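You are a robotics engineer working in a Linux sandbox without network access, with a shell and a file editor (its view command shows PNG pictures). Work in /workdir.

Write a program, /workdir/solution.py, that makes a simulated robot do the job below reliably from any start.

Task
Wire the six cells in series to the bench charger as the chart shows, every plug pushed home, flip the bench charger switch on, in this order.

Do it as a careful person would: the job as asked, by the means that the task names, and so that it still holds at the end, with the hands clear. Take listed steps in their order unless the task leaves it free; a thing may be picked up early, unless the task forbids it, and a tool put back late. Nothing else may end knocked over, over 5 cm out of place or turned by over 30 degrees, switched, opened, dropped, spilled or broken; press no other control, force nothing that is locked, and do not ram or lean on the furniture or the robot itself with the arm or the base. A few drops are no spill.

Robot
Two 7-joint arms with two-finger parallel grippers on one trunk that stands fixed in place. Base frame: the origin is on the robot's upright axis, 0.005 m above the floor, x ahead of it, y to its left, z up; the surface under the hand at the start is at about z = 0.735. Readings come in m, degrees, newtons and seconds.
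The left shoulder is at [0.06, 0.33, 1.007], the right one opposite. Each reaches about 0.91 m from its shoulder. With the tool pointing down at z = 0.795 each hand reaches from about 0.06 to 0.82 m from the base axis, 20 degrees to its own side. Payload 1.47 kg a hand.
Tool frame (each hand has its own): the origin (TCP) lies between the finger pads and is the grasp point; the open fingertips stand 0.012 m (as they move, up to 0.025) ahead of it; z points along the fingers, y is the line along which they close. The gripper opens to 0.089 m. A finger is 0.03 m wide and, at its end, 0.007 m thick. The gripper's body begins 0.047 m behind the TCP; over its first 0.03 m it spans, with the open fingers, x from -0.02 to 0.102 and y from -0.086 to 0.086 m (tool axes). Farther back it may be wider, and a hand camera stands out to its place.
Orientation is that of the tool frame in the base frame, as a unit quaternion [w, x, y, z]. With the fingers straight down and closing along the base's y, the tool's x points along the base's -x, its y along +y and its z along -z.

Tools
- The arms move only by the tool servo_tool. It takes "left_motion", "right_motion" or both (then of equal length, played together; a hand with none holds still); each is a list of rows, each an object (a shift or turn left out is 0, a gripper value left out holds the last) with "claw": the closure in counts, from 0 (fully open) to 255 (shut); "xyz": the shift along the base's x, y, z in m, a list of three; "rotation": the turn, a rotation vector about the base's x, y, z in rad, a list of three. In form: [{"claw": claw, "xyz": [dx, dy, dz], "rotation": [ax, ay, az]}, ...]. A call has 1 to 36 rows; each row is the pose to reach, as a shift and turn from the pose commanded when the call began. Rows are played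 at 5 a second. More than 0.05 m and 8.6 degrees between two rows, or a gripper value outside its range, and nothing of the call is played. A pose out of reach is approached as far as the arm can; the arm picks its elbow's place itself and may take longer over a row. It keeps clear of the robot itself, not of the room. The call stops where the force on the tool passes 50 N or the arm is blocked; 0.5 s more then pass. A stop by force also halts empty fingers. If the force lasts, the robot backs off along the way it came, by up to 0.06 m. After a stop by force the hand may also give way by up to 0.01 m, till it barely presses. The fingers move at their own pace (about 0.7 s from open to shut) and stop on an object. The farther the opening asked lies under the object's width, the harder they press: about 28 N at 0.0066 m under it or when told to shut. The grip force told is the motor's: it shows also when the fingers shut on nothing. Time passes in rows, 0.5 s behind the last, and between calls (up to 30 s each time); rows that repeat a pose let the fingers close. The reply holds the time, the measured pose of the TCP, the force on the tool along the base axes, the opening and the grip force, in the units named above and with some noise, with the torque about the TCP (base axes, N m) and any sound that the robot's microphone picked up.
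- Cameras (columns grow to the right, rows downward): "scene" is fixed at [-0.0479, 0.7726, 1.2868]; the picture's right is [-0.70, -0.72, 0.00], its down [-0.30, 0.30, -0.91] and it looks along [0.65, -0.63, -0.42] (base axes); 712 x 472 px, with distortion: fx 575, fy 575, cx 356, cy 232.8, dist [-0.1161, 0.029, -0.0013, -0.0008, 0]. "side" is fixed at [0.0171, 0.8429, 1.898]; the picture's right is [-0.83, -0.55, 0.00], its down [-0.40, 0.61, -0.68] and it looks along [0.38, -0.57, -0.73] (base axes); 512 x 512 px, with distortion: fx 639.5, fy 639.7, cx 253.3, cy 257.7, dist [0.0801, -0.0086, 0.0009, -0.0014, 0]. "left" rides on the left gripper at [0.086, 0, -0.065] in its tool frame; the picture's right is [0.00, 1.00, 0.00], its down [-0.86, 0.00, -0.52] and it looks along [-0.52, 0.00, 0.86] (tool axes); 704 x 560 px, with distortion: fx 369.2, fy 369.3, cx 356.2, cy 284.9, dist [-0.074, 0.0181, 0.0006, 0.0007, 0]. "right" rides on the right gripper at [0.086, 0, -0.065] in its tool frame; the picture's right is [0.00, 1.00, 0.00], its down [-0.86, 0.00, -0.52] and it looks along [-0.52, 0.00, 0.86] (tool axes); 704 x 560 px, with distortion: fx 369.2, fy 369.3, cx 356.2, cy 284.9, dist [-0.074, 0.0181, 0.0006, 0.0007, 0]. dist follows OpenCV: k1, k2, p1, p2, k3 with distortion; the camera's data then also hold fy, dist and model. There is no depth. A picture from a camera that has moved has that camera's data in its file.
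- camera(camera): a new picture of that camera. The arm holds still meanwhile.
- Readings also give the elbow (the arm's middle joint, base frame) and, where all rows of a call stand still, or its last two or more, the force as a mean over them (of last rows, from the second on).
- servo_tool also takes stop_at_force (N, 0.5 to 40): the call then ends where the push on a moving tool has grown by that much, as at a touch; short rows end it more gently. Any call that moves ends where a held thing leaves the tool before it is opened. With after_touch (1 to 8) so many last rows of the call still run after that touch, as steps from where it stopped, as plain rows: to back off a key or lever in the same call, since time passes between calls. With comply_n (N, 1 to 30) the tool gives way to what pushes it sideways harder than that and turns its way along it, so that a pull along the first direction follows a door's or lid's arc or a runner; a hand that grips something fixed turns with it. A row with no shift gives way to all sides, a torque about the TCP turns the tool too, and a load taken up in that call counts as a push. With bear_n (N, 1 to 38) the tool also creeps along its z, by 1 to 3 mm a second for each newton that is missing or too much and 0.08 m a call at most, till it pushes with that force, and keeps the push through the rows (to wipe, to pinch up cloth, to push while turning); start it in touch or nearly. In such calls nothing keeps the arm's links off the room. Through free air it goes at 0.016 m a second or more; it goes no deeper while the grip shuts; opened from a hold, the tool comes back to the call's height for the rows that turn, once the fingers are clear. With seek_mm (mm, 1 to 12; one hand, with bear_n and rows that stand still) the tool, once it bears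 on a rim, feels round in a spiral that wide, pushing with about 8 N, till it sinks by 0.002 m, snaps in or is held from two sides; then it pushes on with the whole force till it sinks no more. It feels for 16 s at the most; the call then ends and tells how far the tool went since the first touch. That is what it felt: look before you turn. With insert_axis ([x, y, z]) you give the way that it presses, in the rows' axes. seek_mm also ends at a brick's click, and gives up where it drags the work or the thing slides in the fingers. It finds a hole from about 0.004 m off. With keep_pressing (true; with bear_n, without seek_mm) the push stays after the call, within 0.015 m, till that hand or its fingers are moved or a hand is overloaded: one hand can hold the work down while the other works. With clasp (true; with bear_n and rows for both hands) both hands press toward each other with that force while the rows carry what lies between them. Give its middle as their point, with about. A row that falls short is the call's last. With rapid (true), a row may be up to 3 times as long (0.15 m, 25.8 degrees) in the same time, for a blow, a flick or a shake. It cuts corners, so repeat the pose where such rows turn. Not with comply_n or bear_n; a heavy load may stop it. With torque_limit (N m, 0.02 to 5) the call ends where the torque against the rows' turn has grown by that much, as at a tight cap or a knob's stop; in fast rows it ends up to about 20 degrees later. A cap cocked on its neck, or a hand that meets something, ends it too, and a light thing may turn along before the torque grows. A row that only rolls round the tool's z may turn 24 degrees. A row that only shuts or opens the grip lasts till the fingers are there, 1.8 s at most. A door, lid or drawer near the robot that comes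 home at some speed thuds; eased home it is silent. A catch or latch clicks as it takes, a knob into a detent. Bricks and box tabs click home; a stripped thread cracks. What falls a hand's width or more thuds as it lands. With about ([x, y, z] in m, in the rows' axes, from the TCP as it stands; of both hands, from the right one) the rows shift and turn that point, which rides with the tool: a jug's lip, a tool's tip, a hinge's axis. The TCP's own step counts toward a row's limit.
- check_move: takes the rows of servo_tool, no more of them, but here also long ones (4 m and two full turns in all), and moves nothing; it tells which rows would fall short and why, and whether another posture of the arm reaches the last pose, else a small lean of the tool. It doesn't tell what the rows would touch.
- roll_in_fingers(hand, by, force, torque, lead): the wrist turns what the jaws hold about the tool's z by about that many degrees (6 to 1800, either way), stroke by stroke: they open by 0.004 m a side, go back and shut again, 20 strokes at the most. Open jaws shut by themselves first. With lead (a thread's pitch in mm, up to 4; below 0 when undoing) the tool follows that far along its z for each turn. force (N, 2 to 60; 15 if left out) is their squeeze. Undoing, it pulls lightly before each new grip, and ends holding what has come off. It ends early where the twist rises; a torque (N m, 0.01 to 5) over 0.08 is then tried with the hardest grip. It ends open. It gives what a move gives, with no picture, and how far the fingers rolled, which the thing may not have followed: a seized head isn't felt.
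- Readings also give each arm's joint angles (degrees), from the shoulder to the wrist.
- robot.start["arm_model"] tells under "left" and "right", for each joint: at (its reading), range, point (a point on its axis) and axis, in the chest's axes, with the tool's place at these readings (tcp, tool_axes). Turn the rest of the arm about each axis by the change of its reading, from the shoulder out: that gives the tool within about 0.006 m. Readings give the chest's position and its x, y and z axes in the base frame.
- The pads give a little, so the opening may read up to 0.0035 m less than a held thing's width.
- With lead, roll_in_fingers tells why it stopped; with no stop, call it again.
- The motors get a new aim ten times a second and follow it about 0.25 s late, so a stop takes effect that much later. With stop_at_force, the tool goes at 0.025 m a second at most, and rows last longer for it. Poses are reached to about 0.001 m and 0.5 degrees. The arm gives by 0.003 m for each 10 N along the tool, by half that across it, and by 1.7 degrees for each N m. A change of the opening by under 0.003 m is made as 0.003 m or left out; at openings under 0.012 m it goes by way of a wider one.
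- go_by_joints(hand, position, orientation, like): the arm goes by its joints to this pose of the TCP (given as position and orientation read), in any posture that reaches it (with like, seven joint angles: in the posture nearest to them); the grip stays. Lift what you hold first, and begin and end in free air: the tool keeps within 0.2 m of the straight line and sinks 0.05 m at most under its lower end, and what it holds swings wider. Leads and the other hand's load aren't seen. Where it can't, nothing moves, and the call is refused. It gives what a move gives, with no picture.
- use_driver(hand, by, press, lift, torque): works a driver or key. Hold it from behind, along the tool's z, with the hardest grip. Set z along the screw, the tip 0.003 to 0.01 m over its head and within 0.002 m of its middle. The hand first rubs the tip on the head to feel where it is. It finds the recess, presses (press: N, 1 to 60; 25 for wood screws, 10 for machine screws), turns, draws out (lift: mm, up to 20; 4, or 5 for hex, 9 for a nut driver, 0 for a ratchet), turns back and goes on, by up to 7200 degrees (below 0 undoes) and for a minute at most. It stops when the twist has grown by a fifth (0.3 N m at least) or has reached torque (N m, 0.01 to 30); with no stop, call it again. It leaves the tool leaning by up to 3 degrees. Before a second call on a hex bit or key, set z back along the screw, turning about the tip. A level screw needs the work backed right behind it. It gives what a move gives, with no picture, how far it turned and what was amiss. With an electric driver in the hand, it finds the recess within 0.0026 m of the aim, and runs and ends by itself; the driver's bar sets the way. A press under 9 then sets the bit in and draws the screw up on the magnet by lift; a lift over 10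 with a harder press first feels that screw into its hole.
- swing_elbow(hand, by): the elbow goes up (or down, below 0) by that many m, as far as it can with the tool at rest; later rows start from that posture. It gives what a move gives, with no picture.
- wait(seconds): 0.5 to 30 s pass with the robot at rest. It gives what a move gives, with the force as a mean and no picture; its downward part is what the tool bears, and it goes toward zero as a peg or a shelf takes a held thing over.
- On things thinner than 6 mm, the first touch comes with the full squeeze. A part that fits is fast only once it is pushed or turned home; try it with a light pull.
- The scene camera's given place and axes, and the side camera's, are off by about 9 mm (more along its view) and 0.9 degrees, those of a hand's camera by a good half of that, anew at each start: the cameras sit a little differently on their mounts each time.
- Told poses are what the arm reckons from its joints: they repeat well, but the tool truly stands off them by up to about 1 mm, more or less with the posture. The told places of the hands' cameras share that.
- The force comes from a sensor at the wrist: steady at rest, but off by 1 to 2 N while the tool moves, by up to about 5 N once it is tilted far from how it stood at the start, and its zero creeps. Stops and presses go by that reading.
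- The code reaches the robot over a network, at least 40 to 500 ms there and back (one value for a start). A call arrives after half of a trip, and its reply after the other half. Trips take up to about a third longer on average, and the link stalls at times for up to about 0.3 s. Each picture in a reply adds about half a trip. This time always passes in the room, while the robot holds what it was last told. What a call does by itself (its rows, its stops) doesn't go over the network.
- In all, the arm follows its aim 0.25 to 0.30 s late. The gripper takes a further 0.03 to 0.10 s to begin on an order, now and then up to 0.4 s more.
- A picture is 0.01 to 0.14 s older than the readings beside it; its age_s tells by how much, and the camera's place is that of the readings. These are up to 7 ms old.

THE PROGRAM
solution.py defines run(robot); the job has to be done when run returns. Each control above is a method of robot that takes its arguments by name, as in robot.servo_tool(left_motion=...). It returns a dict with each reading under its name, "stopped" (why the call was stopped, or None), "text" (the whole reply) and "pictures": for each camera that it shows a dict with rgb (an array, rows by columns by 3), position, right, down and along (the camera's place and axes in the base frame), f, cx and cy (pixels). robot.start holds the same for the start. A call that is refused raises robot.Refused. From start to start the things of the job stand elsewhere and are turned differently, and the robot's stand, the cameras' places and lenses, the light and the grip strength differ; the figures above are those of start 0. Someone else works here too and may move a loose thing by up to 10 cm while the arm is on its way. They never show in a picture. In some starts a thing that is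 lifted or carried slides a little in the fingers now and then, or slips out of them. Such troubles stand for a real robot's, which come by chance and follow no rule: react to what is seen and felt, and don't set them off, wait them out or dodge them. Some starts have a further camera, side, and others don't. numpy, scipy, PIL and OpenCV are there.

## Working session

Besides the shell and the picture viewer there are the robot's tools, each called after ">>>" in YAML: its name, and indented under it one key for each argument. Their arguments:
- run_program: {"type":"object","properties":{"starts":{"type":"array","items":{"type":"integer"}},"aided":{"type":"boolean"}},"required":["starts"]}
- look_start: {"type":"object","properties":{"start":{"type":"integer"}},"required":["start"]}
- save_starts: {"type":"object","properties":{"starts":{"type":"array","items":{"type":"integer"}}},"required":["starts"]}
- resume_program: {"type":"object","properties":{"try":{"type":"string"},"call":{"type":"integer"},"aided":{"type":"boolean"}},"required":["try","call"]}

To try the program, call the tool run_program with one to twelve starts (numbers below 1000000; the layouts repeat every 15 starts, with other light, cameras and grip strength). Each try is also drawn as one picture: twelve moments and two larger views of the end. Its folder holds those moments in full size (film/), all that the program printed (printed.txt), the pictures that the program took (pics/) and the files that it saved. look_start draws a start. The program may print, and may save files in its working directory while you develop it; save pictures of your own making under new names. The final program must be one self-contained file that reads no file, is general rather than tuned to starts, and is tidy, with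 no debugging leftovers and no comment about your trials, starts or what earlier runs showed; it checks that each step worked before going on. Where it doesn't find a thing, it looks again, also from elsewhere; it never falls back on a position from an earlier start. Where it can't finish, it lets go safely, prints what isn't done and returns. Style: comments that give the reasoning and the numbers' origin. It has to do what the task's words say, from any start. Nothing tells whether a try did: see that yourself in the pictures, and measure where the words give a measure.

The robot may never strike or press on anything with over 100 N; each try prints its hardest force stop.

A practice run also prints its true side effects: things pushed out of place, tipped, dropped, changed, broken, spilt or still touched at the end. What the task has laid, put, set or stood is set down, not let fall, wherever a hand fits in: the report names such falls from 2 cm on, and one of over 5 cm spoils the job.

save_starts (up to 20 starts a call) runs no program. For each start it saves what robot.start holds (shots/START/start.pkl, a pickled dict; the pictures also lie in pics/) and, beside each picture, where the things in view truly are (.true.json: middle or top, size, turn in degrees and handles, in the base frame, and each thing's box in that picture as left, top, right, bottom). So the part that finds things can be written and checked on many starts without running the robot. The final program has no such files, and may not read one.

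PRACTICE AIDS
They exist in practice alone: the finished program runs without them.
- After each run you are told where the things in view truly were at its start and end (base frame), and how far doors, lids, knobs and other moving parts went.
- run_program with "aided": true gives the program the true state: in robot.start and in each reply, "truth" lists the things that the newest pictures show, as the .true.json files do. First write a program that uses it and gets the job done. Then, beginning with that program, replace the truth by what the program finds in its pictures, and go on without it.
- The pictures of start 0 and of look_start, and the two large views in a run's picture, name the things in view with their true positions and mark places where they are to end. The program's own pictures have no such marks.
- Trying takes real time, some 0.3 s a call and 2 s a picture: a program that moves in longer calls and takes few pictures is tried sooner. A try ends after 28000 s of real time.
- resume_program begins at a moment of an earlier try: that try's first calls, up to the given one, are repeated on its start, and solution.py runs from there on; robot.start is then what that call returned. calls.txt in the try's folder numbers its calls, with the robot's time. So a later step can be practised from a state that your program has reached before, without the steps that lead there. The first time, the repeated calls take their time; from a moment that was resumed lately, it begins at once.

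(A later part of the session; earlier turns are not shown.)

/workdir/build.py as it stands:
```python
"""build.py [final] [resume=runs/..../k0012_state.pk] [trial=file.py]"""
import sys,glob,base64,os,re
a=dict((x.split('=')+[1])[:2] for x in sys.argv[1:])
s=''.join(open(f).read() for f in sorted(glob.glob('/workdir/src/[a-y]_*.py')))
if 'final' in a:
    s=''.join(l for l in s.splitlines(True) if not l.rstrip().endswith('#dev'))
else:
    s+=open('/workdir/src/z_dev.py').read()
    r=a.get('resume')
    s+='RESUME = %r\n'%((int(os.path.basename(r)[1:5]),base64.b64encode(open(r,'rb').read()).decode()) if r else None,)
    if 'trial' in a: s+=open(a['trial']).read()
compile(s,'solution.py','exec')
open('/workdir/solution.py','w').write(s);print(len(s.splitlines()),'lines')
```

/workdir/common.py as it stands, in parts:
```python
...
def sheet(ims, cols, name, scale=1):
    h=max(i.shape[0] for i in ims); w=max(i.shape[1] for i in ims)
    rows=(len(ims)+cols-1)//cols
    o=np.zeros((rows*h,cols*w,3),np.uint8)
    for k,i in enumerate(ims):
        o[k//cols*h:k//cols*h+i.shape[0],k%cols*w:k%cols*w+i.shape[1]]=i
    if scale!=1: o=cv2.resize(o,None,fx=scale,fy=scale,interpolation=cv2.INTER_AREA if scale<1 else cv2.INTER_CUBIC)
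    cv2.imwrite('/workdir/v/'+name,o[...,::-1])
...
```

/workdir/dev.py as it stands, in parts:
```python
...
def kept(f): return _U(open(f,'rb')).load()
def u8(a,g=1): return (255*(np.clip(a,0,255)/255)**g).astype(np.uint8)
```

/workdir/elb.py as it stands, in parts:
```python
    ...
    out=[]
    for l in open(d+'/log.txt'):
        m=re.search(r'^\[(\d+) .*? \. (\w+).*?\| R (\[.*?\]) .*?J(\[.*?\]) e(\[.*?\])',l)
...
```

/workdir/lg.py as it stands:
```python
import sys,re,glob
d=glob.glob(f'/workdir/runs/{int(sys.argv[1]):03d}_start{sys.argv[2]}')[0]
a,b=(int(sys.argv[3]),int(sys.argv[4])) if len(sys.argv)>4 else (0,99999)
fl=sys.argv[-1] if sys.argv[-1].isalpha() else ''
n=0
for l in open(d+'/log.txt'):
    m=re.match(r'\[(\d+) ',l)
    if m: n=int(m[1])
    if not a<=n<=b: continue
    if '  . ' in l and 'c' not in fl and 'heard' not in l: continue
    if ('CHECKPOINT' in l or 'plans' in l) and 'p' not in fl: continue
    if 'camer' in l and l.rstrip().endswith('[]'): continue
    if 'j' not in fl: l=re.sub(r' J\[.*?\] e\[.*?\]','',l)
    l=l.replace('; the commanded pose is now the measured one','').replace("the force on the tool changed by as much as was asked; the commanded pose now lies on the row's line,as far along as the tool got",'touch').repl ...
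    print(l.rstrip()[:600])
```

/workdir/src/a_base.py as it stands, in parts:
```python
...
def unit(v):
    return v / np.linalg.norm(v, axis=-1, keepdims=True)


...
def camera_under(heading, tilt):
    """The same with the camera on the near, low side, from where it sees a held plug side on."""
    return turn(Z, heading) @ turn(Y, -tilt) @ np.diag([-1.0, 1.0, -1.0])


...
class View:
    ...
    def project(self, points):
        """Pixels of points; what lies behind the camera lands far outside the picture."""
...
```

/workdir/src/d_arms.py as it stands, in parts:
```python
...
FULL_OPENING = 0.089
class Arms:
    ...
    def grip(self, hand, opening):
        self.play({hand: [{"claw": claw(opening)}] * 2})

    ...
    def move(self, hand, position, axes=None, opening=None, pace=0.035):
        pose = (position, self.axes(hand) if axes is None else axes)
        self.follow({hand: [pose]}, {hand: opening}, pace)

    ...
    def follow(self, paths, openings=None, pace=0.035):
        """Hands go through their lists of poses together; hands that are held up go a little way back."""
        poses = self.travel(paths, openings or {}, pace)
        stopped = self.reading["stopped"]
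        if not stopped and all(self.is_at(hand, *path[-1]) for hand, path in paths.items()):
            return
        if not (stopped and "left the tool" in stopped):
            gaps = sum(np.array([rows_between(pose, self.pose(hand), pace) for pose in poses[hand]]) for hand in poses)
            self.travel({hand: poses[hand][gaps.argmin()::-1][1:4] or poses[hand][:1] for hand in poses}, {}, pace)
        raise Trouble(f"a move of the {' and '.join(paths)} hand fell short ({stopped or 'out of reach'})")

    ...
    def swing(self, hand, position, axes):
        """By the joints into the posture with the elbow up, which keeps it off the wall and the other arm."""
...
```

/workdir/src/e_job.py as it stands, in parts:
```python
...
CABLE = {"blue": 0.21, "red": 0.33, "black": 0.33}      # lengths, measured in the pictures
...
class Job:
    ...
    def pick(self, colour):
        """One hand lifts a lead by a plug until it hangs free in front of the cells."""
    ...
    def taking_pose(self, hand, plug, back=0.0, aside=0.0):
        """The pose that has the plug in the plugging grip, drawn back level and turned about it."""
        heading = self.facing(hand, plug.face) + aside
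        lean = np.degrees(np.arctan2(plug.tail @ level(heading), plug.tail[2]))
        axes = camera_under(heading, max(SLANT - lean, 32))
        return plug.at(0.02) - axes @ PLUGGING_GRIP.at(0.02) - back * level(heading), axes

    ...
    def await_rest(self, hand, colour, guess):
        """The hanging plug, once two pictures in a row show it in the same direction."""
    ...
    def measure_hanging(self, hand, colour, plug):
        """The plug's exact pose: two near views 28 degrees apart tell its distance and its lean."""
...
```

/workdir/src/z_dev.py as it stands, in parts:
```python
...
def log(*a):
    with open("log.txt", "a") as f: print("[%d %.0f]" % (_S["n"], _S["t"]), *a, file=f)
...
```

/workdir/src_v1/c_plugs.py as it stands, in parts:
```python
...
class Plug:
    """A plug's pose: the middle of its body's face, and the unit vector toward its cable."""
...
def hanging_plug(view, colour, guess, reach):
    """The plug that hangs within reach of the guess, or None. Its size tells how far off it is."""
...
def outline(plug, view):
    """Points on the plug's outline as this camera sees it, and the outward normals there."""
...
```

View /workdir/runs/012_start2/film.png

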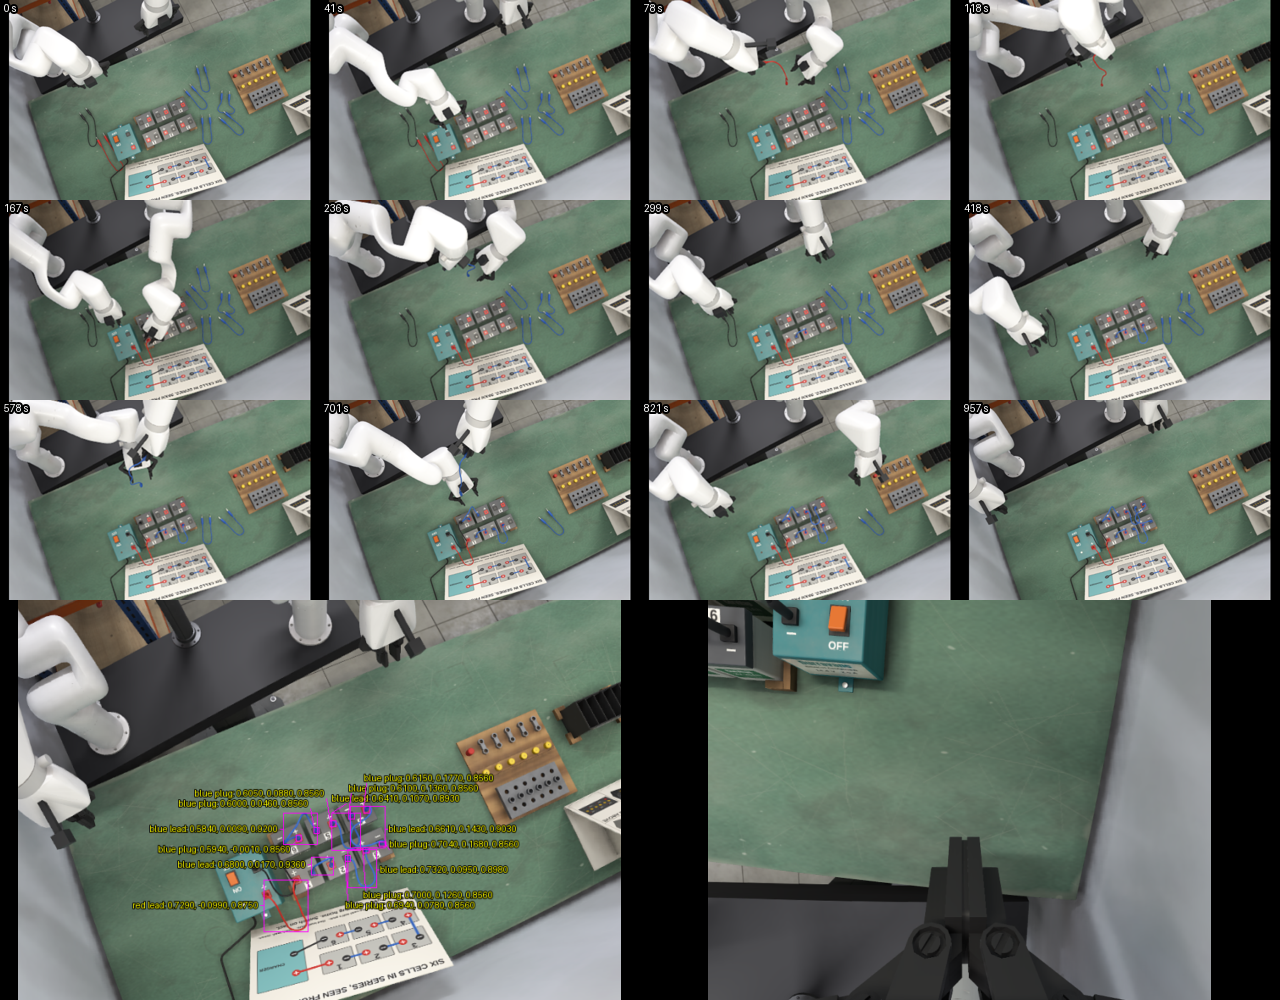

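```bash
cd /workdir && cat > sm.py <<'E'
"""sm.py RUN [START]: one line per step"""
import sys,re,glob,numpy as np
def nums(s): return [float(x) for x in re.findall(r'-?\d+\.\d*(?:e-?\d+)?',s)]
for d in sorted(glob.glob('runs/%03d_start%s'%(int(sys.argv[1]),sys.argv[2] if len(sys.argv)>2 and sys.argv[2].isdigit() else '*'))):
    print('==',d);o='';brief='t' in sys.argv
    for l in open(d+'/log.txt'):
        m=re.match(r'\[(\d+) \d+\] (.*)',l)
        if not m: continue
        n,s=m.groups();v=nums(s)
        if s.startswith(('TROUBLE','NOTE','REFUSED','Traceback')): o+='\n   !![%s] %s\n   '%(n,s[:170])
        elif 'leant' in s or 'thud' in s or 'passed' in s or 'left the tool' in s or 'hardest' in s: o+='\n   ![%s] %s\n   '%(n,s[max(s.find('STOPPED'),s.find('>>')) if 'STOPPED' not in s else s.find('STOPPED'):][:170])
        elif brief: pass
        elif s.startswith('close'): o+='\n[%s] pick(%.2f,%.2f s%.2f)'%(n,v[0],v[1],v[6]) if v else '\n[%s] pick none'%n
        elif s.startswith('fit'): o+=' [%s]lean%.0f@%.0f s%.2f'%(n,np.degrees(np.arccos(min(v[5],1))),np.degrees(np.arctan2(v[4],v[3])),v[6])
        elif s.startswith('held'): o+=' %s%.0f s%.2f'%(s[5].upper(),v[7],v[6])
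        elif s.startswith('again'): o+=' ag(%.1f,%.1f s%.2f)'%(v[7]*1e3,v[9]*1e3,v[6])
        elif s.startswith('socket'): o+=' [%s]%s(%.1f)'%(n,s.split()[2].replace('charger','c'),np.hypot(*v[:2])*1e3)
        elif s.startswith('entered'): o+=' in%.0f'%(v[2]*1e3)
        elif s.startswith('pushed'): o+='>%.0f(%.1f,%.1f)'%(v[2]*1e3,v[0]*1e3,v[1]*1e3)
    print(re.sub(r'\n\s*\n','\n',o).strip('\n'))
E
python sm.py 12
```

```text
== runs/012_start0
[37] pick(0.44,-0.24 s0.94) [52]lean3@42 s0.98 [74]lean19@-16 s0.96 R49 s0.90 L39 s1.00 ag(1.1,-0.6 s0.93) [83]c+(0.9) in5>20(4.0,-0.6) ag(-0.1,0.3 s0.93) [92]1+(0.6) in6>19(-0.7,-0.3)
[105] pick(0.38,0.19 s0.93) [120]lean9@-112 s0.98 [136]lean10@-41 s1.00 R39 s0.91 L39 s0.93 ag(1.5,-1.0 s0.92) [145]1-(1.1) in6>20(0.5,-0.3) ag(-0.3,0.4 s1.00) [154]2+(1.2) in6>20(-1.1,-0.8)
[169] pick(0.49,0.37 s0.93) [185]lean9@-111 s0.98 [201]lean11@-46 s1.00 R39 s0.97 L39 s0.86 ag(0.2,0.6 s0.96) [210]2-(0.9) in7>19(0.4,-0.5) ag(0.1,0.1 s1.00) [219]3+(1.1) in6>20(-0.7,-0.4)
[234] pick(0.61,-0.37 s0.92) [251]lean3@4 s1.00 [271]lean19@-23 s0.77 R48 s0.87 L40 s0.90 ag(0.7,-0.5 s1.00) [280]c-(0.2) in6>20(2.6,-0.7) ag(0.1,-0.1 s0.90) [289]6-(1.4) in6>22(-0.5,0.8)
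[303] pick(0.58,0.45 s0.93) [318]lean9@-111 s0.96 [334]lean11@-42 s0.98 R39 s0.90 L40 s0.93 ag(0.3,-0.6 s0.96) [343]6+(0.7) in6>19(-0.7,-0.6) ag(-0.5,0.6 s1.00) [354]5-(1.6) in7>20(-0.9,0.1)
[369] pick(0.72,0.32 s0.95) [384]lean9@-20 s0.98 [400]lean17@-3 s1.00 R40 s1.00 L40 s1.00 ag(0.3,-0.3 s0.90) [409]5+(0.7) in7>19(-0.6,-0.7) ag(0.5,0.9 s0.72) [420]4-(1.7) in6>20(-1.0,0.3)
[433] pick(0.74,0.41 s0.95) [449]lean68@175 s0.06
   !![449] TROUBLE the hanging blue plug could not be measured
    [468]lean30@180 s0.28
   !![468] TROUBLE the hanging blue plug could not be measured
    [485]lean0@-174 s0.62
   !![485] TROUBLE the hanging blue plug could not be measured
    [502]lean50@175 s0.26
   !![502] TROUBLE the hanging blue plug could not be measured
    [519]lean0@-162 s0.62
   !![519] TROUBLE the hanging blue plug could not be measured
   !![522] Traceback (most recent call last):
   
== runs/012_start13
[37] pick(0.44,-0.25 s0.98) [54]lean7@-24 s0.98 [78]lean11@-28 s0.98 R40 s0.97 L38 s0.88 ag(1.1,-0.3 s0.96) [87]c+(1.3) in5>19(1.1,-1.2) ag(-0.1,-0.4 s0.97) [98]1+(1.3) in6>20(-1.5,0.8)
[111] pick(0.47,0.18 s0.90) [128]lean9@-108 s0.98 [144]lean10@-43 s1.00 R38 s0.86 L40 s0.97 ag(0.2,0.1 s0.93) [153]1-(1.2) in2>18(1.3,-0.2) ag(0.3,-0.6 s0.93) [163]2+(0.8) in6>19(-1.1,0.2)
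[178] pick(0.50,0.32 s0.91) [194]lean9@-109 s0.96 [210]lean10@-42 s1.00 R41 s0.96 L39 s0.91 ag(-1.7,2.1 s0.90) [219]2-(1.1) in0>7(4.7,-2.1)
   !![222] Traceback (most recent call last):
   
== runs/012_start2
[37] pick(0.55,-0.29 s0.96) [53]lean3@64 s0.98 [77]lean10@-6 s0.89 R41 s0.97 L40 s0.97 ag(0.9,-0.7 s1.00) [86]c+(0.5) in5>19(-1.0,0.1) ag(0.2,-0.3 s0.97) [95]1+(0.2) in3>20(-0.3,-0.2)
[109] pick(0.47,0.36 s0.92) [124]lean8@-108 s0.98 [140]lean9@-46 s0.98 R37 s0.97 L40 s1.00 ag(0.2,-0.1 s0.96) [149]1-(0.4) in5>19(0.6,-1.1) ag(-0.0,-0.0 s1.00) [159]2+(0.5) in6>19(-0.6,0.1)
[174] pick(0.54,0.28 s0.91) [190]lean8@-25 s0.89 [206]lean18@-0 s0.96 R38 s0.89 L38 s1.00 ag(1.1,-0.5 s0.88) [215]2-(0.3) in6
   ![220] STOPPED stopped in row 2 (right hand): the force on the tool passed its limit at 50 N (the readings are from after the stop); the commanded pose is now the measured one >
   >23(-0.2,0.5)
   ![221] >> stops so far: 1,the hardest at 50 N
   ![222] >> stops so far: 1,the hardest at 50 N
   ![224] >> stops so far: 1,the hardest at 50 N
    ag(0.4,-0.2 s1.00) [226]3+(0.3)
   ![227] >> stops so far: 1,the hardest at 50 N
   ![228] >> stops so far: 1,the hardest at 50 N
   ![229] STOPPED stopped in row 6 (left hand): the force on the tool changed by as much as was asked; the commanded pose now lies on the row's line,as far along as the tool got >>
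    in6
   ![230] STOPPED stopped in row 2 (left hand): it sank and bears again,or is held from two sides; the commanded pose is now the measured one >> the left tool went since the first 
   >20(-0.9,-0.2)
   ![231] >> stops so far: 1,the hardest at 50 N
   ![232] >> stops so far: 1,the hardest at 50 N
   ![234] >> stops so far: 1,the hardest at 50 N
   ![235] >> stops so far: 1,the hardest at 50 N
   ![236] >> stops so far: 1,the hardest at 50 N
   ![237] >> stops so far: 1,the hardest at 50 N
   ![239] >> stops so far: 1,the hardest at 50 N
[240] pick(0.38,-0.31 s0.92)
   ![241] >> stops so far: 1,the hardest at 50 N
   ![242] STOPPED stopped in row 6 (right hand): the force on the tool changed by as much as was asked; the commanded pose now lies on the row's line,as far along as the tool got >
   ![243] >> stops so far: 1,the hardest at 50 N
   ![244] >> stops so far: 1,the hardest at 50 N
   ![245] >> stops so far: 1,the hardest at 50 N
   ![246] >> stops so far: 1,the hardest at 50 N
   ![247] >> stops so far: 1,the hardest at 50 N
   ![248] >> stops so far: 1,the hardest at 50 N
   ![250] >> stops so far: 1,the hardest at 50 N
   ![252] >> stops so far: 1,the hardest at 50 N
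   ![254] >> stops so far: 1,the hardest at 50 N
    [255]lean17@-33 s0.96
   ![256] >> stops so far: 1,the hardest at 50 N
   ![257] >> stops so far: 1,the hardest at 50 N
   ![258] >> stops so far: 1,the hardest at 50 N
   ![259] >> stops so far: 1,the hardest at 50 N
   ![260] >> stops so far: 1,the hardest at 50 N
   ![261] >> stops so far: 1,the hardest at 50 N
   ![262] >> stops so far: 1,the hardest at 50 N
   ![263] >> stops so far: 1,the hardest at 50 N
   ![264] >> stops so far: 1,the hardest at 50 N
   ![266] >> stops so far: 1,the hardest at 50 N
   ![268] >> stops so far: 1,the hardest at 50 N
   ![270] >> stops so far: 1,the hardest at 50 N
   ![272] >> stops so far: 1,the hardest at 50 N
   ![274] >> stops so far: 1,the hardest at 50 N
   ![276] >> stops so far: 1,the hardest at 50 N
   ![278] >> stops so far: 1,the hardest at 50 N
    [279]lean15@-58 s0.98
   ![280] >> stops so far: 1,the hardest at 50 N
   ![281] >> stops so far: 1,the hardest at 50 N
   ![282] >> stops so far: 1,the hardest at 50 N
   ![283] >> stops so far: 1,the hardest at 50 N
    R38 s0.87 L41 s0.86
   ![286] >> stops so far: 1,the hardest at 50 N
    ag(0.6,-0.6 s0.97) [288]c-(0.6)
   ![289] >> stops so far: 1,the hardest at 50 N
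   ![290] STOPPED stopped in row 6 (right hand): the force on the tool changed by as much as was asked; the commanded pose now lies on the row's line,as far along as the tool got >
    in6
   ![291] STOPPED stopped in row 2 (right hand): it sank and bears again,or is held from two sides; the commanded pose is now the measured one >> the right tool went since the firs
   >20(-0.6,0.1)
   ![292] >> stops so far: 1,the hardest at 50 N
   ![293] >> stops so far: 1,the hardest at 50 N
   ![295] >> stops so far: 1,the hardest at 50 N
    ag(0.1,0.0 s1.00) [297]6-(0.1)
   ![298] >> stops so far: 1,the hardest at 50 N
   ![299] >> stops so far: 1,the hardest at 50 N
   ![300] >> stops so far: 1,the hardest at 50 N
   ![301] >> stops so far: 1,the hardest at 50 N
    in7
   ![302] STOPPED stopped in row 2 (left hand): it sank and bears again,or is held from two sides; the commanded pose is now the measured one >> the left tool went since the first 
   >21(-0.1,-0.5)
   ![303] >> stops so far: 1,the hardest at 50 N
   ![304] >> stops so far: 1,the hardest at 50 N
   ![306] >> stops so far: 1,the hardest at 50 N
   ![307] >> stops so far: 1,the hardest at 50 N
   ![308] >> stops so far: 1,the hardest at 50 N
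   ![309] >> stops so far: 1,the hardest at 50 N
   ![311] >> stops so far: 1,the hardest at 50 N
[312] pick(0.66,0.41 s0.91)
   ![313] >> stops so far: 1,the hardest at 50 N
   ![314] >> stops so far: 1,the hardest at 50 N
   ![315] STOPPED stopped in row 6 (left hand): the force on the tool changed by as much as was asked; the commanded pose now lies on the row's line,as far along as the tool got >>
   ![316] >> stops so far: 1,the hardest at 50 N
   ![317] >> stops so far: 1,the hardest at 50 N
   ![318] >> stops so far: 1,the hardest at 50 N
   ![319] >> stops so far: 1,the hardest at 50 N
   ![320] >> stops so far: 1,the hardest at 50 N
   ![321] >> stops so far: 1,the hardest at 50 N
   ![323] >> stops so far: 1,the hardest at 50 N
   ![325] >> stops so far: 1,the hardest at 50 N
   ![327] >> stops so far: 1,the hardest at 50 N
    [328]lean4@86 s0.98
   ![329] >> stops so far: 1,the hardest at 50 N
   ![330] >> stops so far: 1,the hardest at 50 N
   ![331] >> stops so far: 1,the hardest at 50 N
   ![332] >> stops so far: 1,the hardest at 50 N
   ![333] >> stops so far: 1,the hardest at 50 N
   ![334] >> stops so far: 1,the hardest at 50 N
   ![335] >> stops so far: 1,the hardest at 50 N
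   ![336] >> stops so far: 1,the hardest at 50 N
   ![337] >> stops so far: 1,the hardest at 50 N
   ![339] >> stops so far: 1,the hardest at 50 N
   ![341] >> stops so far: 1,the hardest at 50 N
   ![343] >> stops so far: 1,the hardest at 50 N
    [344]lean11@45 s1.00
   ![345] >> stops so far: 1,the hardest at 50 N
   ![346] >> stops so far: 1,the hardest at 50 N
   ![347] >> stops so far: 1,the hardest at 50 N
   ![348] >> stops so far: 1,the hardest at 50 N
    R39 s0.97 L40 s1.00
   ![351] >> stops so far: 1,the hardest at 50 N
    ag(0.5,-0.5 s0.97) [353]6+(0.4)
   ![354] >> stops so far: 1,the hardest at 50 N
   ![355] STOPPED stopped in row 6 (right hand): the force on the tool changed by as much as was asked; the commanded pose now lies on the row's line,as far along as the tool got >
    in6
   ![356] STOPPED stopped in row 2 (right hand): it sank and bears again,or is held from two sides; the commanded pose is now the measured one >> the right tool went since the firs
   >19(-0.3,-1.5)
   ![357] >> stops so far: 1,the hardest at 50 N
   ![358] >> stops so far: 1,the hardest at 50 N
   ![360] >> stops so far: 1,the hardest at 50 N
    ag(0.3,-0.3 s1.00) [362]5-(0.2)
   ![363] >> stops so far: 1,the hardest at 50 N
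   ![364] >> stops so far: 1,the hardest at 50 N
    in7
   ![365] STOPPED stopped in row 2 (left hand): it sank and bears again,or is held from two sides; the commanded pose is now the measured one >> the left tool went since the first 
   >33(-0.1,-0.3)
   ![366] >> stops so far: 1,the hardest at 50 N
   ![367] >> stops so far: 1,the hardest at 50 N
   ![369] >> stops so far: 1,the hardest at 50 N
   ![370] >> stops so far: 1,the hardest at 50 N
   ![371] >> stops so far: 1,the hardest at 50 N
   ![372] >> stops so far: 1,the hardest at 50 N
   ![374] >> stops so far: 1,the hardest at 50 N
[375] pick(0.74,0.28 s0.94)
   ![376] >> stops so far: 1,the hardest at 50 N
   ![377] STOPPED stopped in row 7 (left hand): the force on the tool changed by as much as was asked; the commanded pose now lies on the row's line,as far along as the tool got >>
   ![378] >> stops so far: 1,the hardest at 50 N
   ![379] >> stops so far: 1,the hardest at 50 N
   ![380] >> stops so far: 1,the hardest at 50 N
   ![381] >> stops so far: 1,the hardest at 50 N
   ![382] >> stops so far: 1,the hardest at 50 N
   ![383] >> stops so far: 1,the hardest at 50 N
   ![385] >> stops so far: 1,the hardest at 50 N
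   ![387] >> stops so far: 1,the hardest at 50 N
   ![389] >> stops so far: 1,the hardest at 50 N
    [390]lean13@5 s0.53
   !![390] TROUBLE the hanging blue plug could not be measured
   ![394] >> stops so far: 1,the hardest at 50 N
   ![395] >> stops so far: 1,the hardest at 50 N
   ![396] >> stops so far: 1,the hardest at 50 N
   ![397] >> stops so far: 1,the hardest at 50 N
   ![398] >> stops so far: 1,the hardest at 50 N
   ![399] >> stops so far: 1,the hardest at 50 N
   ![400] >> stops so far: 1,the hardest at 50 N
   ![402] >> stops so far: 1,the hardest at 50 N
   ![404] >> stops so far: 1,the hardest at 50 N
   ![406] >> stops so far: 1,the hardest at 50 N
   ![408] >> stops so far: 1,the hardest at 50 N
   ![410] >> stops so far: 1,the hardest at 50 N
   ![412] >> stops so far: 1,the hardest at 50 N
    [413]lean9@-11 s0.85
   ![414] >> stops so far: 1,the hardest at 50 N
   ![415] >> stops so far: 1,the hardest at 50 N
   ![416] >> stops so far: 1,the hardest at 50 N
   ![417] >> stops so far: 1,the hardest at 50 N
   ![418] >> stops so far: 1,the hardest at 50 N
   ![419] >> stops so far: 1,the hardest at 50 N
   ![420] >> stops so far: 1,the hardest at 50 N
   ![421] >> stops so far: 1,the hardest at 50 N
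   ![422] >> stops so far: 1,the hardest at 50 N
   ![424] >> stops so far: 1,the hardest at 50 N
   ![426] >> stops so far: 1,the hardest at 50 N
   ![428] >> stops so far: 1,the hardest at 50 N
    [429]lean15@-20 s0.98
   ![430] >> stops so far: 1,the hardest at 50 N
   ![431] >> stops so far: 1,the hardest at 50 N
   ![432] >> stops so far: 1,the hardest at 50 N
   ![433] >> stops so far: 1,the hardest at 50 N
    R39 s0.89 L39 s0.93
   ![436] >> stops so far: 1,the hardest at 50 N
    ag(0.4,-0.3 s0.93) [438]5+(0.1)
   ![439] >> stops so far: 1,the hardest at 50 N
   ![440] >> stops so far: 1,the hardest at 50 N
   ![441] >> stops so far: 1,the hardest at 50 N
    in6
   ![442] STOPPED stopped in row 2 (right hand): it sank and bears again,or is held from two sides; the commanded pose is now the measured one >> the right tool went since the firs
   >20(-0.4,-0.4)
   ![443] >> stops so far: 1,the hardest at 50 N
   ![444] >> stops so far: 1,the hardest at 50 N
   ![446] >> stops so far: 1,the hardest at 50 N
    ag(1.0,0.6 s0.58) [448]4-(0.1)
   ![449] >> stops so far: 1,the hardest at 50 N
   ![450] >> stops so far: 1,the hardest at 50 N
   ![451] >> stops so far: 1,the hardest at 50 N
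   ![452] >> stops so far: 1,the hardest at 50 N
    in6
   ![453] STOPPED stopped in row 2 (left hand): it sank and bears again,or is held from two sides; the commanded pose is now the measured one >> the left tool went since the first 
   >21(-0.1,-1.0)
   ![454] >> stops so far: 1,the hardest at 50 N
   ![455] >> stops so far: 1,the hardest at 50 N
   ![457] >> stops so far: 1,the hardest at 50 N
   ![458] >> stops so far: 1,the hardest at 50 N
   ![459] >> stops so far: 1,the hardest at 50 N
   ![460] >> stops so far: 1,the hardest at 50 N
   ![462] >> stops so far: 1,the hardest at 50 N
   ![463] >> stops so far: 1,the hardest at 50 N
   ![465] >> stops so far: 1,the hardest at 50 N
[466] pick(0.76,0.38 s0.93)
   ![467] >> stops so far: 1,the hardest at 50 N
   ![468] STOPPED stopped in row 7 (left hand): the force on the tool changed by as much as was asked; the commanded pose now lies on the row's line,as far along as the tool got >>
   ![469] >> stops so far: 1,the hardest at 50 N
   ![470] >> stops so far: 1,the hardest at 50 N
   ![471] >> stops so far: 1,the hardest at 50 N
   ![472] >> stops so far: 1,the hardest at 50 N
   ![473] >> stops so far: 1,the hardest at 50 N
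   ![474] >> stops so far: 1,the hardest at 50 N
   ![476] >> stops so far: 1,the hardest at 50 N
   ![478] >> stops so far: 1,the hardest at 50 N
   ![480] >> stops so far: 1,the hardest at 50 N
    [481]lean9@-18 s0.98
   ![482] >> stops so far: 1,the hardest at 50 N
   ![483] >> stops so far: 1,the hardest at 50 N
   ![484] >> stops so far: 1,the hardest at 50 N
   ![485] >> stops so far: 1,the hardest at 50 N
   ![486] >> stops so far: 1,the hardest at 50 N
   ![487] >> stops so far: 1,the hardest at 50 N
   ![488] >> stops so far: 1,the hardest at 50 N
   ![489] >> stops so far: 1,the hardest at 50 N
   ![490] >> stops so far: 1,the hardest at 50 N
   ![492] >> stops so far: 1,the hardest at 50 N
   ![494] >> stops so far: 1,the hardest at 50 N
   ![496] >> stops so far: 1,the hardest at 50 N
    [497]lean12@-16 s0.98
   ![498] >> stops so far: 1,the hardest at 50 N
   ![499] >> stops so far: 1,the hardest at 50 N
   ![500] >> stops so far: 1,the hardest at 50 N
   ![501] >> stops so far: 1,the hardest at 50 N
    R39 s1.00 L38 s0.97
   ![504] >> stops so far: 1,the hardest at 50 N
    ag(1.0,-0.9 s0.92) [506]4+(0.2)
   ![507] >> stops so far: 1,the hardest at 50 N
   ![508] >> stops so far: 1,the hardest at 50 N
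   ![509] >> stops so far: 1,the hardest at 50 N
   ![510] >> stops so far: 1,the hardest at 50 N
    in6
   ![511] STOPPED stopped in row 2 (right hand): it sank and bears again,or is held from two sides; the commanded pose is now the measured one >> the right tool went since the firs
   >19(-0.1,0.2)
   ![512] >> stops so far: 1,the hardest at 50 N
   ![513] >> stops so far: 1,the hardest at 50 N
   ![515] >> stops so far: 1,the hardest at 50 N
    ag(0.6,-0.4 s0.97) [517]3-(0.4)
   ![518] >> stops so far: 1,the hardest at 50 N
   ![519] >> stops so far: 1,the hardest at 50 N
    in6
   ![520] STOPPED stopped in row 2 (left hand): it sank and bears again,or is held from two sides; the commanded pose is now the measured one >> the left tool went since the first 
   >19(-0.6,-0.3)
   ![521] >> stops so far: 1,the hardest at 50 N
   ![522] >> stops so far: 1,the hardest at 50 N
   ![524] >> stops so far: 1,the hardest at 50 N
   ![525] >> stops so far: 1,the hardest at 50 N
   ![526] >> stops so far: 1,the hardest at 50 N
   ![527] >> stops so far: 1,the hardest at 50 N
   ![529] >> stops so far: 1,the hardest at 50 N
   ![530] >> stops so far: 1,the hardest at 50 N
   ![531] >> stops so far: 1,the hardest at 50 N
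   ![532] >> heard: click >> stops so far: 1,the hardest at 50 N
   ![534] >> stops so far: 1,the hardest at 50 N
   ![535] >> stops so far: 1,the hardest at 50 N
   ![537] >> stops so far: 1,the hardest at 50 N
   ![538] >> stops so far: 1,the hardest at 50 N
   ![539] >> stops so far: 1,the hardest at 50 N
   
== runs/012_start7
[37] pick(0.54,-0.37 s0.96) [52]lean3@42 s1.00 [76]lean19@-20 s0.89 R48 s0.90 L38 s0.97 ag(0.5,-0.8 s0.96) [85]c+(1.2) in6>22(2.0,-0.5) ag(0.8,-0.4 s0.92) [94]1+(1.1) in6>19(0.1,-0.5)
[107] pick(0.44,0.37 s0.94) [123]lean8@-105 s0.91 [139]lean14@-33 s0.98
   !![142] TROUBLE the fingers missed the hanging blue plug
    [159]lean13@-40 s0.98
   !![162] TROUBLE the fingers missed the hanging blue plug
    [179]lean13@-40 s0.98
   !![182] TROUBLE the fingers missed the hanging blue plug
    [199]lean13@-40 s1.00
   !![202] TROUBLE the fingers missed the hanging blue plug
    [219]lean13@-42 s0.98
   !![222] TROUBLE the fingers missed the hanging blue plug
   !![225] Traceback (most recent call last):
   
```

```bash
cd /workdir && sed -i 's/        n,s=m.groups();v=nums(s)/        n,s=m.groups();s=re.sub(r" >> (stops so far|hardest press)[^>]*","",s);v=nums(s)/' sm.py && sed -i 's/    if .j. not in fl: l=re.sub/    l=re.sub(r" >> (stops so far|hardest press)[^>]*","",l).replace("it sank and bears again,or is held from two sides","sank").replace("STOPPED stopped in ","STOP ").replace("tool went since the first touch","went")\n&/' lg.py; python lg.py 12 7 139 142 c | cut -c1-250; python lg.py 12 13 214 222 c | cut -c1-330 | head -14; python lg.py 12 2 218 221 cj | cut -c1-400;  python lg.py 12 2 364 366 cj | cut -c1-400; cat > t8.py <<'E'
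from dev import *
ims=[]
for f in sorted(glob.glob('runs/012_start0/k04[4-6]*_hang.pk'))[:4]:
    v,c,g,r=kept(f); p=hanging_plug(v,c,g,r); o=u8(v.rgb).copy(); print(f,p)
    for q in v.project(outline(p,v)[0]): cv2.circle(o,tuple(q.astype(int).tolist()),1,(255,255,0),-1)
    ims.append(o[::-1,::-1])
t=kept(sorted(glob.glob('runs/012_start7/k*_trouble.pk'))[0]); ims+=[u8(t[1].rgb)[::-1,::-1],u8(t[0].rgb)]
sheet(ims,3,'a.png',0.7)
E
python t8.py
```

```text
[139 226]   . camer {'camera': 'left'} 1s[[0.398,0.055,1.105],[0.424,0.098,0.944]]
[139 226] hanging Plug([0.4262 0.0911 0.9323], [0.096 0.042 0.995], 0.89) guess [0.423  0.0823 0.9444]
[139 226] fit Plug([0.4218 0.1006 0.9337], [ 0.197 -0.128  0.972], 0.98) from Plug([0.4217 0.1002 0.9326], [ 0.194 -0.156  0.968], 0.00)
[140 229]   . servo  3s | L [0.4262,0.1423,0.9677] F[0.3,0.2,0.1] op 0.0397/0
[141 231]   . servo  4s | L [0.4258,0.1066,0.9684] F[0.4,0.2,0.1] op 0.0397/0
[142 232]   . servo  3s | L [0.4258,0.1066,0.9684] F[0.3,0.4,0.3] op 0.0000/23
[142 232] TROUBLE the fingers missed the hanging blue plug
[214 371]   . servo  8s | R [0.4196,-0.0414,0.9518] F[0.3,1.0,0.8] op 0.0116/28 | L [0.4902,0.0592,0.9507] F[0.5,-2.1,-0.2] op 0.0121/28
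[215 371]   . camer {'camera': 'right'} 1s[[0.696,-0.094,0.838],[0.701,-0.047,0.838],[0.43,-0.04,0.928],[0.496,0.05,0.927]]
[216 371]   . camer {'camera': 'left'} 1s[[0.696,-0.094,0.838],[0.701,-0.047,0.838],[0.43,-0.04,0.928],[0.496,0.05,0.927]]
[216 371] held right Plug([0.0142 0.0001 0.032 ], [-0.659 -0.001 -0.752], 0.96) slant 41.2 tip [0.026  0.0001 0.0455]
[216 371] held left Plug([0.0135 0.0005 0.0328], [-0.627 -0.016 -0.778], 0.91) slant 38.9 tip [0.0248 0.0008 0.0468]
[217 376]   . servo  10s | R [0.6943,-0.0045,0.9084] F[-0.1,1.3,0.5] op 0.0116/28 | L [0.7233,0.1228,0.9243] F[0.4,-2.4,-0.5] op 0.0121/28
[218 376]   . camer {'camera': 'right'} 1s[[0.696,-0.094,0.838],[0.701,-0.047,0.838],[0.706,-0.005,0.885],[0.73,0.114,0.901]]
[219 376]   . camer {'camera': 'left'} 1s[[0.696,-0.094,0.838],[0.701,-0.047,0.838],[0.706,-0.005,0.885],[0.729,0.114,0.901]]
[219 376] again right Plug([0.0138 0.0001 0.033 ], [-0.585 -0.    -0.811], 0.90) tip moved [-0.0017  0.      0.0021]
[219 376] socket moved 2- [0.0011 0.0003 0.    ]
[220 379]   . servo  6s | R [0.6952,-0.0042,0.8814] F[0.1,1.3,0.7] op 0.0116/28
[221 381]   . servo {'stop_at_force': 4} 4s | R [0.6955,-0.0039,0.8785] F[0.3,1.2,1.0] op 0.0116/28 STOP row 5 (right hand): touch
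[221 381] entered [-0.0004 -0.0004  0.0001] [0.3 1.2 1. ]
[222 389]   . servo {'bear_n': 37,'seek_mm': 4} 26s | R [0.6904,-0.0022,0.8717] F[1.1,0.7,1.8] op 0.0116/27 STOP row 2 (right hand): sank >> the right went: [-0.005,0.0016,-0.007]
[218 381]   . servo  3s | R [0.6826,0.0782,0.8989] F[0.8,-2.6,-0.6] op 0.0120/28 J[45,40,-11,84,-32,27,-119] e[0.23,-0.18,1.2]
[219 383]   . servo {'stop_at_force': 4} 4s | R [0.6831,0.0776,0.8903] F[0.3,-3.3,2.5] op 0.0120/28 J[45,41,-12,85,-32,26,-119] e[0.23,-0.17,1.19]
[219 383] entered [-0.     -0.0002  0.0061] [ 0.3 -3.3  2.5]
[220 386]   . servo {'bear_n': 37,'seek_mm': 4} 10s | R [0.6833,0.0769,0.8735] F[1.7,-2.1,-0.1] op 0.0120/28 J[46,42,-14,86,-35,22,-114] e[0.23,-0.17,1.19] STOP row 2 (right hand): the force on the tool passed its limit at 50 N (the readings are from after the stop) >> the right went: [0.0002,-0.0006,-0.0162] >> heard: snap
[220 386] pushed [-0.0002  0.0005  0.0229]
[221 388]   . servo  2s | R [0.6838,0.0774,0.8734] F[1.1,-2.7,-0.2] op 0.0208/0 J[46,43,-14,86,-35,23,-114] e[0.23,-0.17,1.19]
[364 650]   . servo {'stop_at_force': 4} 4s | L [0.5901,0.0649,0.8928] F[-0.9,0.7,3.1] op 0.0120/28 J[12,16,12,121,63,23,88] e[0.18,0.29,1.28]
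[364 650] entered [-0.0001  0.0001  0.0068] [-0.9  0.7  3.1]
[365 654]   . servo {'bear_n': 37,'seek_mm': 4} 14s | L [0.5901,0.0653,0.8662] F[-1.9,1.4,2.8] op 0.0120/28 J[4,20,18,121,89,26,58] e[0.21,0.3,1.27] STOP row 2 (left hand): sank >> the left went: [0.0001,0.0003,-0.0208] >> heard: snap
[365 654] pushed [-0.0001 -0.0003  0.0334]
[366 656]   . servo  3s | L [0.5899,0.0652,0.8662] F[-0.3,0.4,1.0] op 0.0208/0 J[4,20,18,121,89,26,58] e[0.2,0.3,1.27]
runs/012_start0/k0443_hang.pk Plug([0.5434 0.1549 0.8438], [0. 0. 1.], 0.89)
runs/012_start0/k0445_hang.pk Plug([0.5434 0.1549 0.8438], [0. 0. 1.], 0.89)
runs/012_start0/k0447_hang.pk Plug([0.5669 0.1691 0.833 ], [0. 0. 1.], 0.83)
runs/012_start0/k0449_hang.pk Plug([0.5932 0.1158 0.8281], [-0.047  0.305  0.951], 0.85)
```

View /workdir/v/a.png

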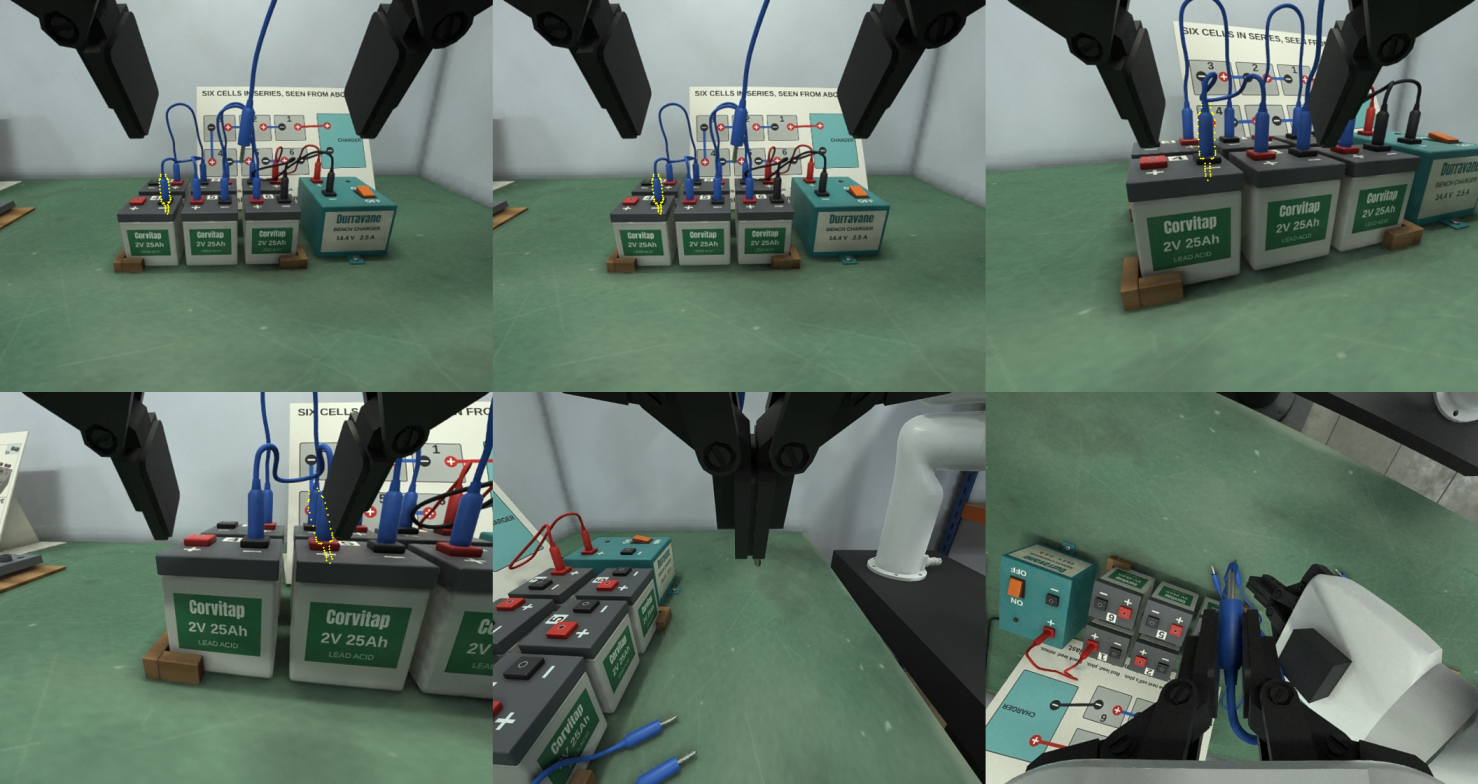

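```bash
cd /workdir && ls runs/012_start7/*state* | head -5; cat > tr_lean.py <<'E'
def trial(robot):
    job=Job(robot);arms=job.arms;colour='red'
    station=job.station('right',colour);grip=job.grips['left']
    for H,T in ((-135,-8),(-105,-8),(-75,-8),(-50,-8),(-160,-8),(-110,-25)):
        try:
            axes=camera_under(H,T);tail=axes@grip.tail
            out, down = 0.07 - 0.04 * tail[2], CABLE[colour] + 0.008 - 0.065 * tail[2]
            arms.move('left',station - out * unit(tail * [1, 1, 0]) + down * Z - axes @ grip.middle,axes,pace=0.025)
            arms.swing('right', *job.taking_pose('right', Plug(station, Z), back=0.1, aside=-12));arms.grip('right',FULL_OPENING)
            log('H',H,T)
            plug=job.measure_hanging('right',colour,job.await_rest('right',colour,station))
            arms.move('right', *job.taking_pose('right', Plug(station, Z), back=0.1, aside=-12))
        except Trouble as t: log('TROUBLE',t)
E
python build.py resume=$(ls runs/012_start7/*state* | sed -n 4p) trial=tr_lean.py
```

```text
runs/012_start7/k0032_state.pk
runs/012_start7/k0042_state.pk
runs/012_start7/k0055_state.pk
runs/012_start7/k0058_state.pk
runs/012_start7/k0079_state.pk
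1251 lines
```

>>> resume_program:
  try: "012_start7"
  call: 58

```text
start 7: the program ran to its end; ended at 188 s after 73 calls; force stops 0; side effects: st red a is still touched; picture: runs/013_start7/film.png
truly, at the start (base frame, m): blue lead middle [0.548, 0.128, 0.773]; blue plug middle [0.492, 0.095, 0.75], turned -56.0 degrees; blue plug middle [0.515, 0.06, 0.75], turned -57.0 degrees; blue lead middle [0.525, 0.326, 0.749]; blue plug middle [0.445, 0.293, 0.75], turned -56.0 degrees; blue plug middle [0.475, 0.26, 0.751], turned -50.0 degrees; blue lead middle [0.525, 0.332, 0.75]; blue plug middle [0.469, 0.397, 0.75], turned -128.0 degrees; blue plug middle [0.45, 0.367, 0.751], turned -128.0 degrees; blue lead middle [0.798, 0.197, 0.747]; blue plug middle [0.714, 0.207, 0.75], turned -82.0 degrees; blue plug middle [0.719, 0.166, 0.75], turned -83.0 degrees; blue lead middle [0.852, 0.332, 0.747]; blue plug middle [0.768, 0.321, 0.75], turned -68.0 degrees; blue plug middle [0.783, 0.282, 0.75], turned -68.0 degrees; red lead middle [0.664, -0.344, 0.747]
truly, at the end (base frame, m): blue lead middle [0.548, 0.128, 0.773]; blue plug middle [0.492, 0.095, 0.75], turned -56.0 degrees; blue plug middle [0.515, 0.06, 0.75], turned -57.0 degrees; blue lead middle [0.525, 0.326, 0.749]; blue plug middle [0.445, 0.293, 0.75], turned -56.0 degrees; blue plug middle [0.475, 0.26, 0.751], turned -50.0 degrees; blue lead middle [0.525, 0.332, 0.75]; blue plug middle [0.469, 0.397, 0.75], turned -128.0 degrees; blue plug middle [0.45, 0.367, 0.751], turned -128.0 degrees; blue lead middle [0.798, 0.197, 0.747]; blue plug middle [0.714, 0.207, 0.75], turned -82.0 degrees; blue plug middle [0.719, 0.166, 0.75], turned -83.0 degrees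; blue lead middle [0.852, 0.332, 0.747]; blue plug middle [0.768, 0.321, 0.75], turned -68.0 degrees; blue plug middle [0.783, 0.282, 0.75], turned -68.0 degrees; red lead middle [0.458, 0.059, 1.121]
calls 131 sim 187.6 real 330
```

```bash
cd /workdir && grep -E "\] (H |fit|TROUBLE)" runs/013_start7/log.txt | cut -c1-80; cat > t8.py <<'E'
from dev import *
ims=[];last=None
fs=sorted(glob.glob('runs/013_start7/k*_hang.pk'))
for f,f2 in zip(fs,fs[1:]):
    v,c,g,r=kept(f)
    if r>0.05 and kept(f2)[3]<0.05: ims.append(u8(v.rgb)[::-1,::-1][:300,200:500])
sheet(ims,6,'a.png',0.8)
E
python t8.py
```

```text
[62 98] H -135 -8
[75 116] fit Plug([0.4396 0.0458 0.9179], [ 0.075 -0.321  0.944], 1.00) from Plu
[79 122] H -105 -8
[86 129] fit Plug([0.4394 0.0459 0.9179], [ 0.072 -0.319  0.945], 0.96) from Plu
[90 136] H -75 -8
[97 142] fit Plug([0.4395 0.0459 0.9177], [ 0.07  -0.321  0.945], 0.94) from Plu
[101 149] H -50 -8
[108 156] fit Plug([0.4335 0.0454 0.9191], [0.369 0.047 0.928], 0.96) from Plug(
[112 164] H -160 -8
[119 171] fit Plug([0.4394 0.0459 0.9177], [-0.051 -0.322  0.945], 0.98) from Pl
[123 179] H -110 -25
[130 185] fit Plug([0.4411 0.0573 0.9224], [ 0.2   -0.268  0.942], 0.83) from Pl
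```

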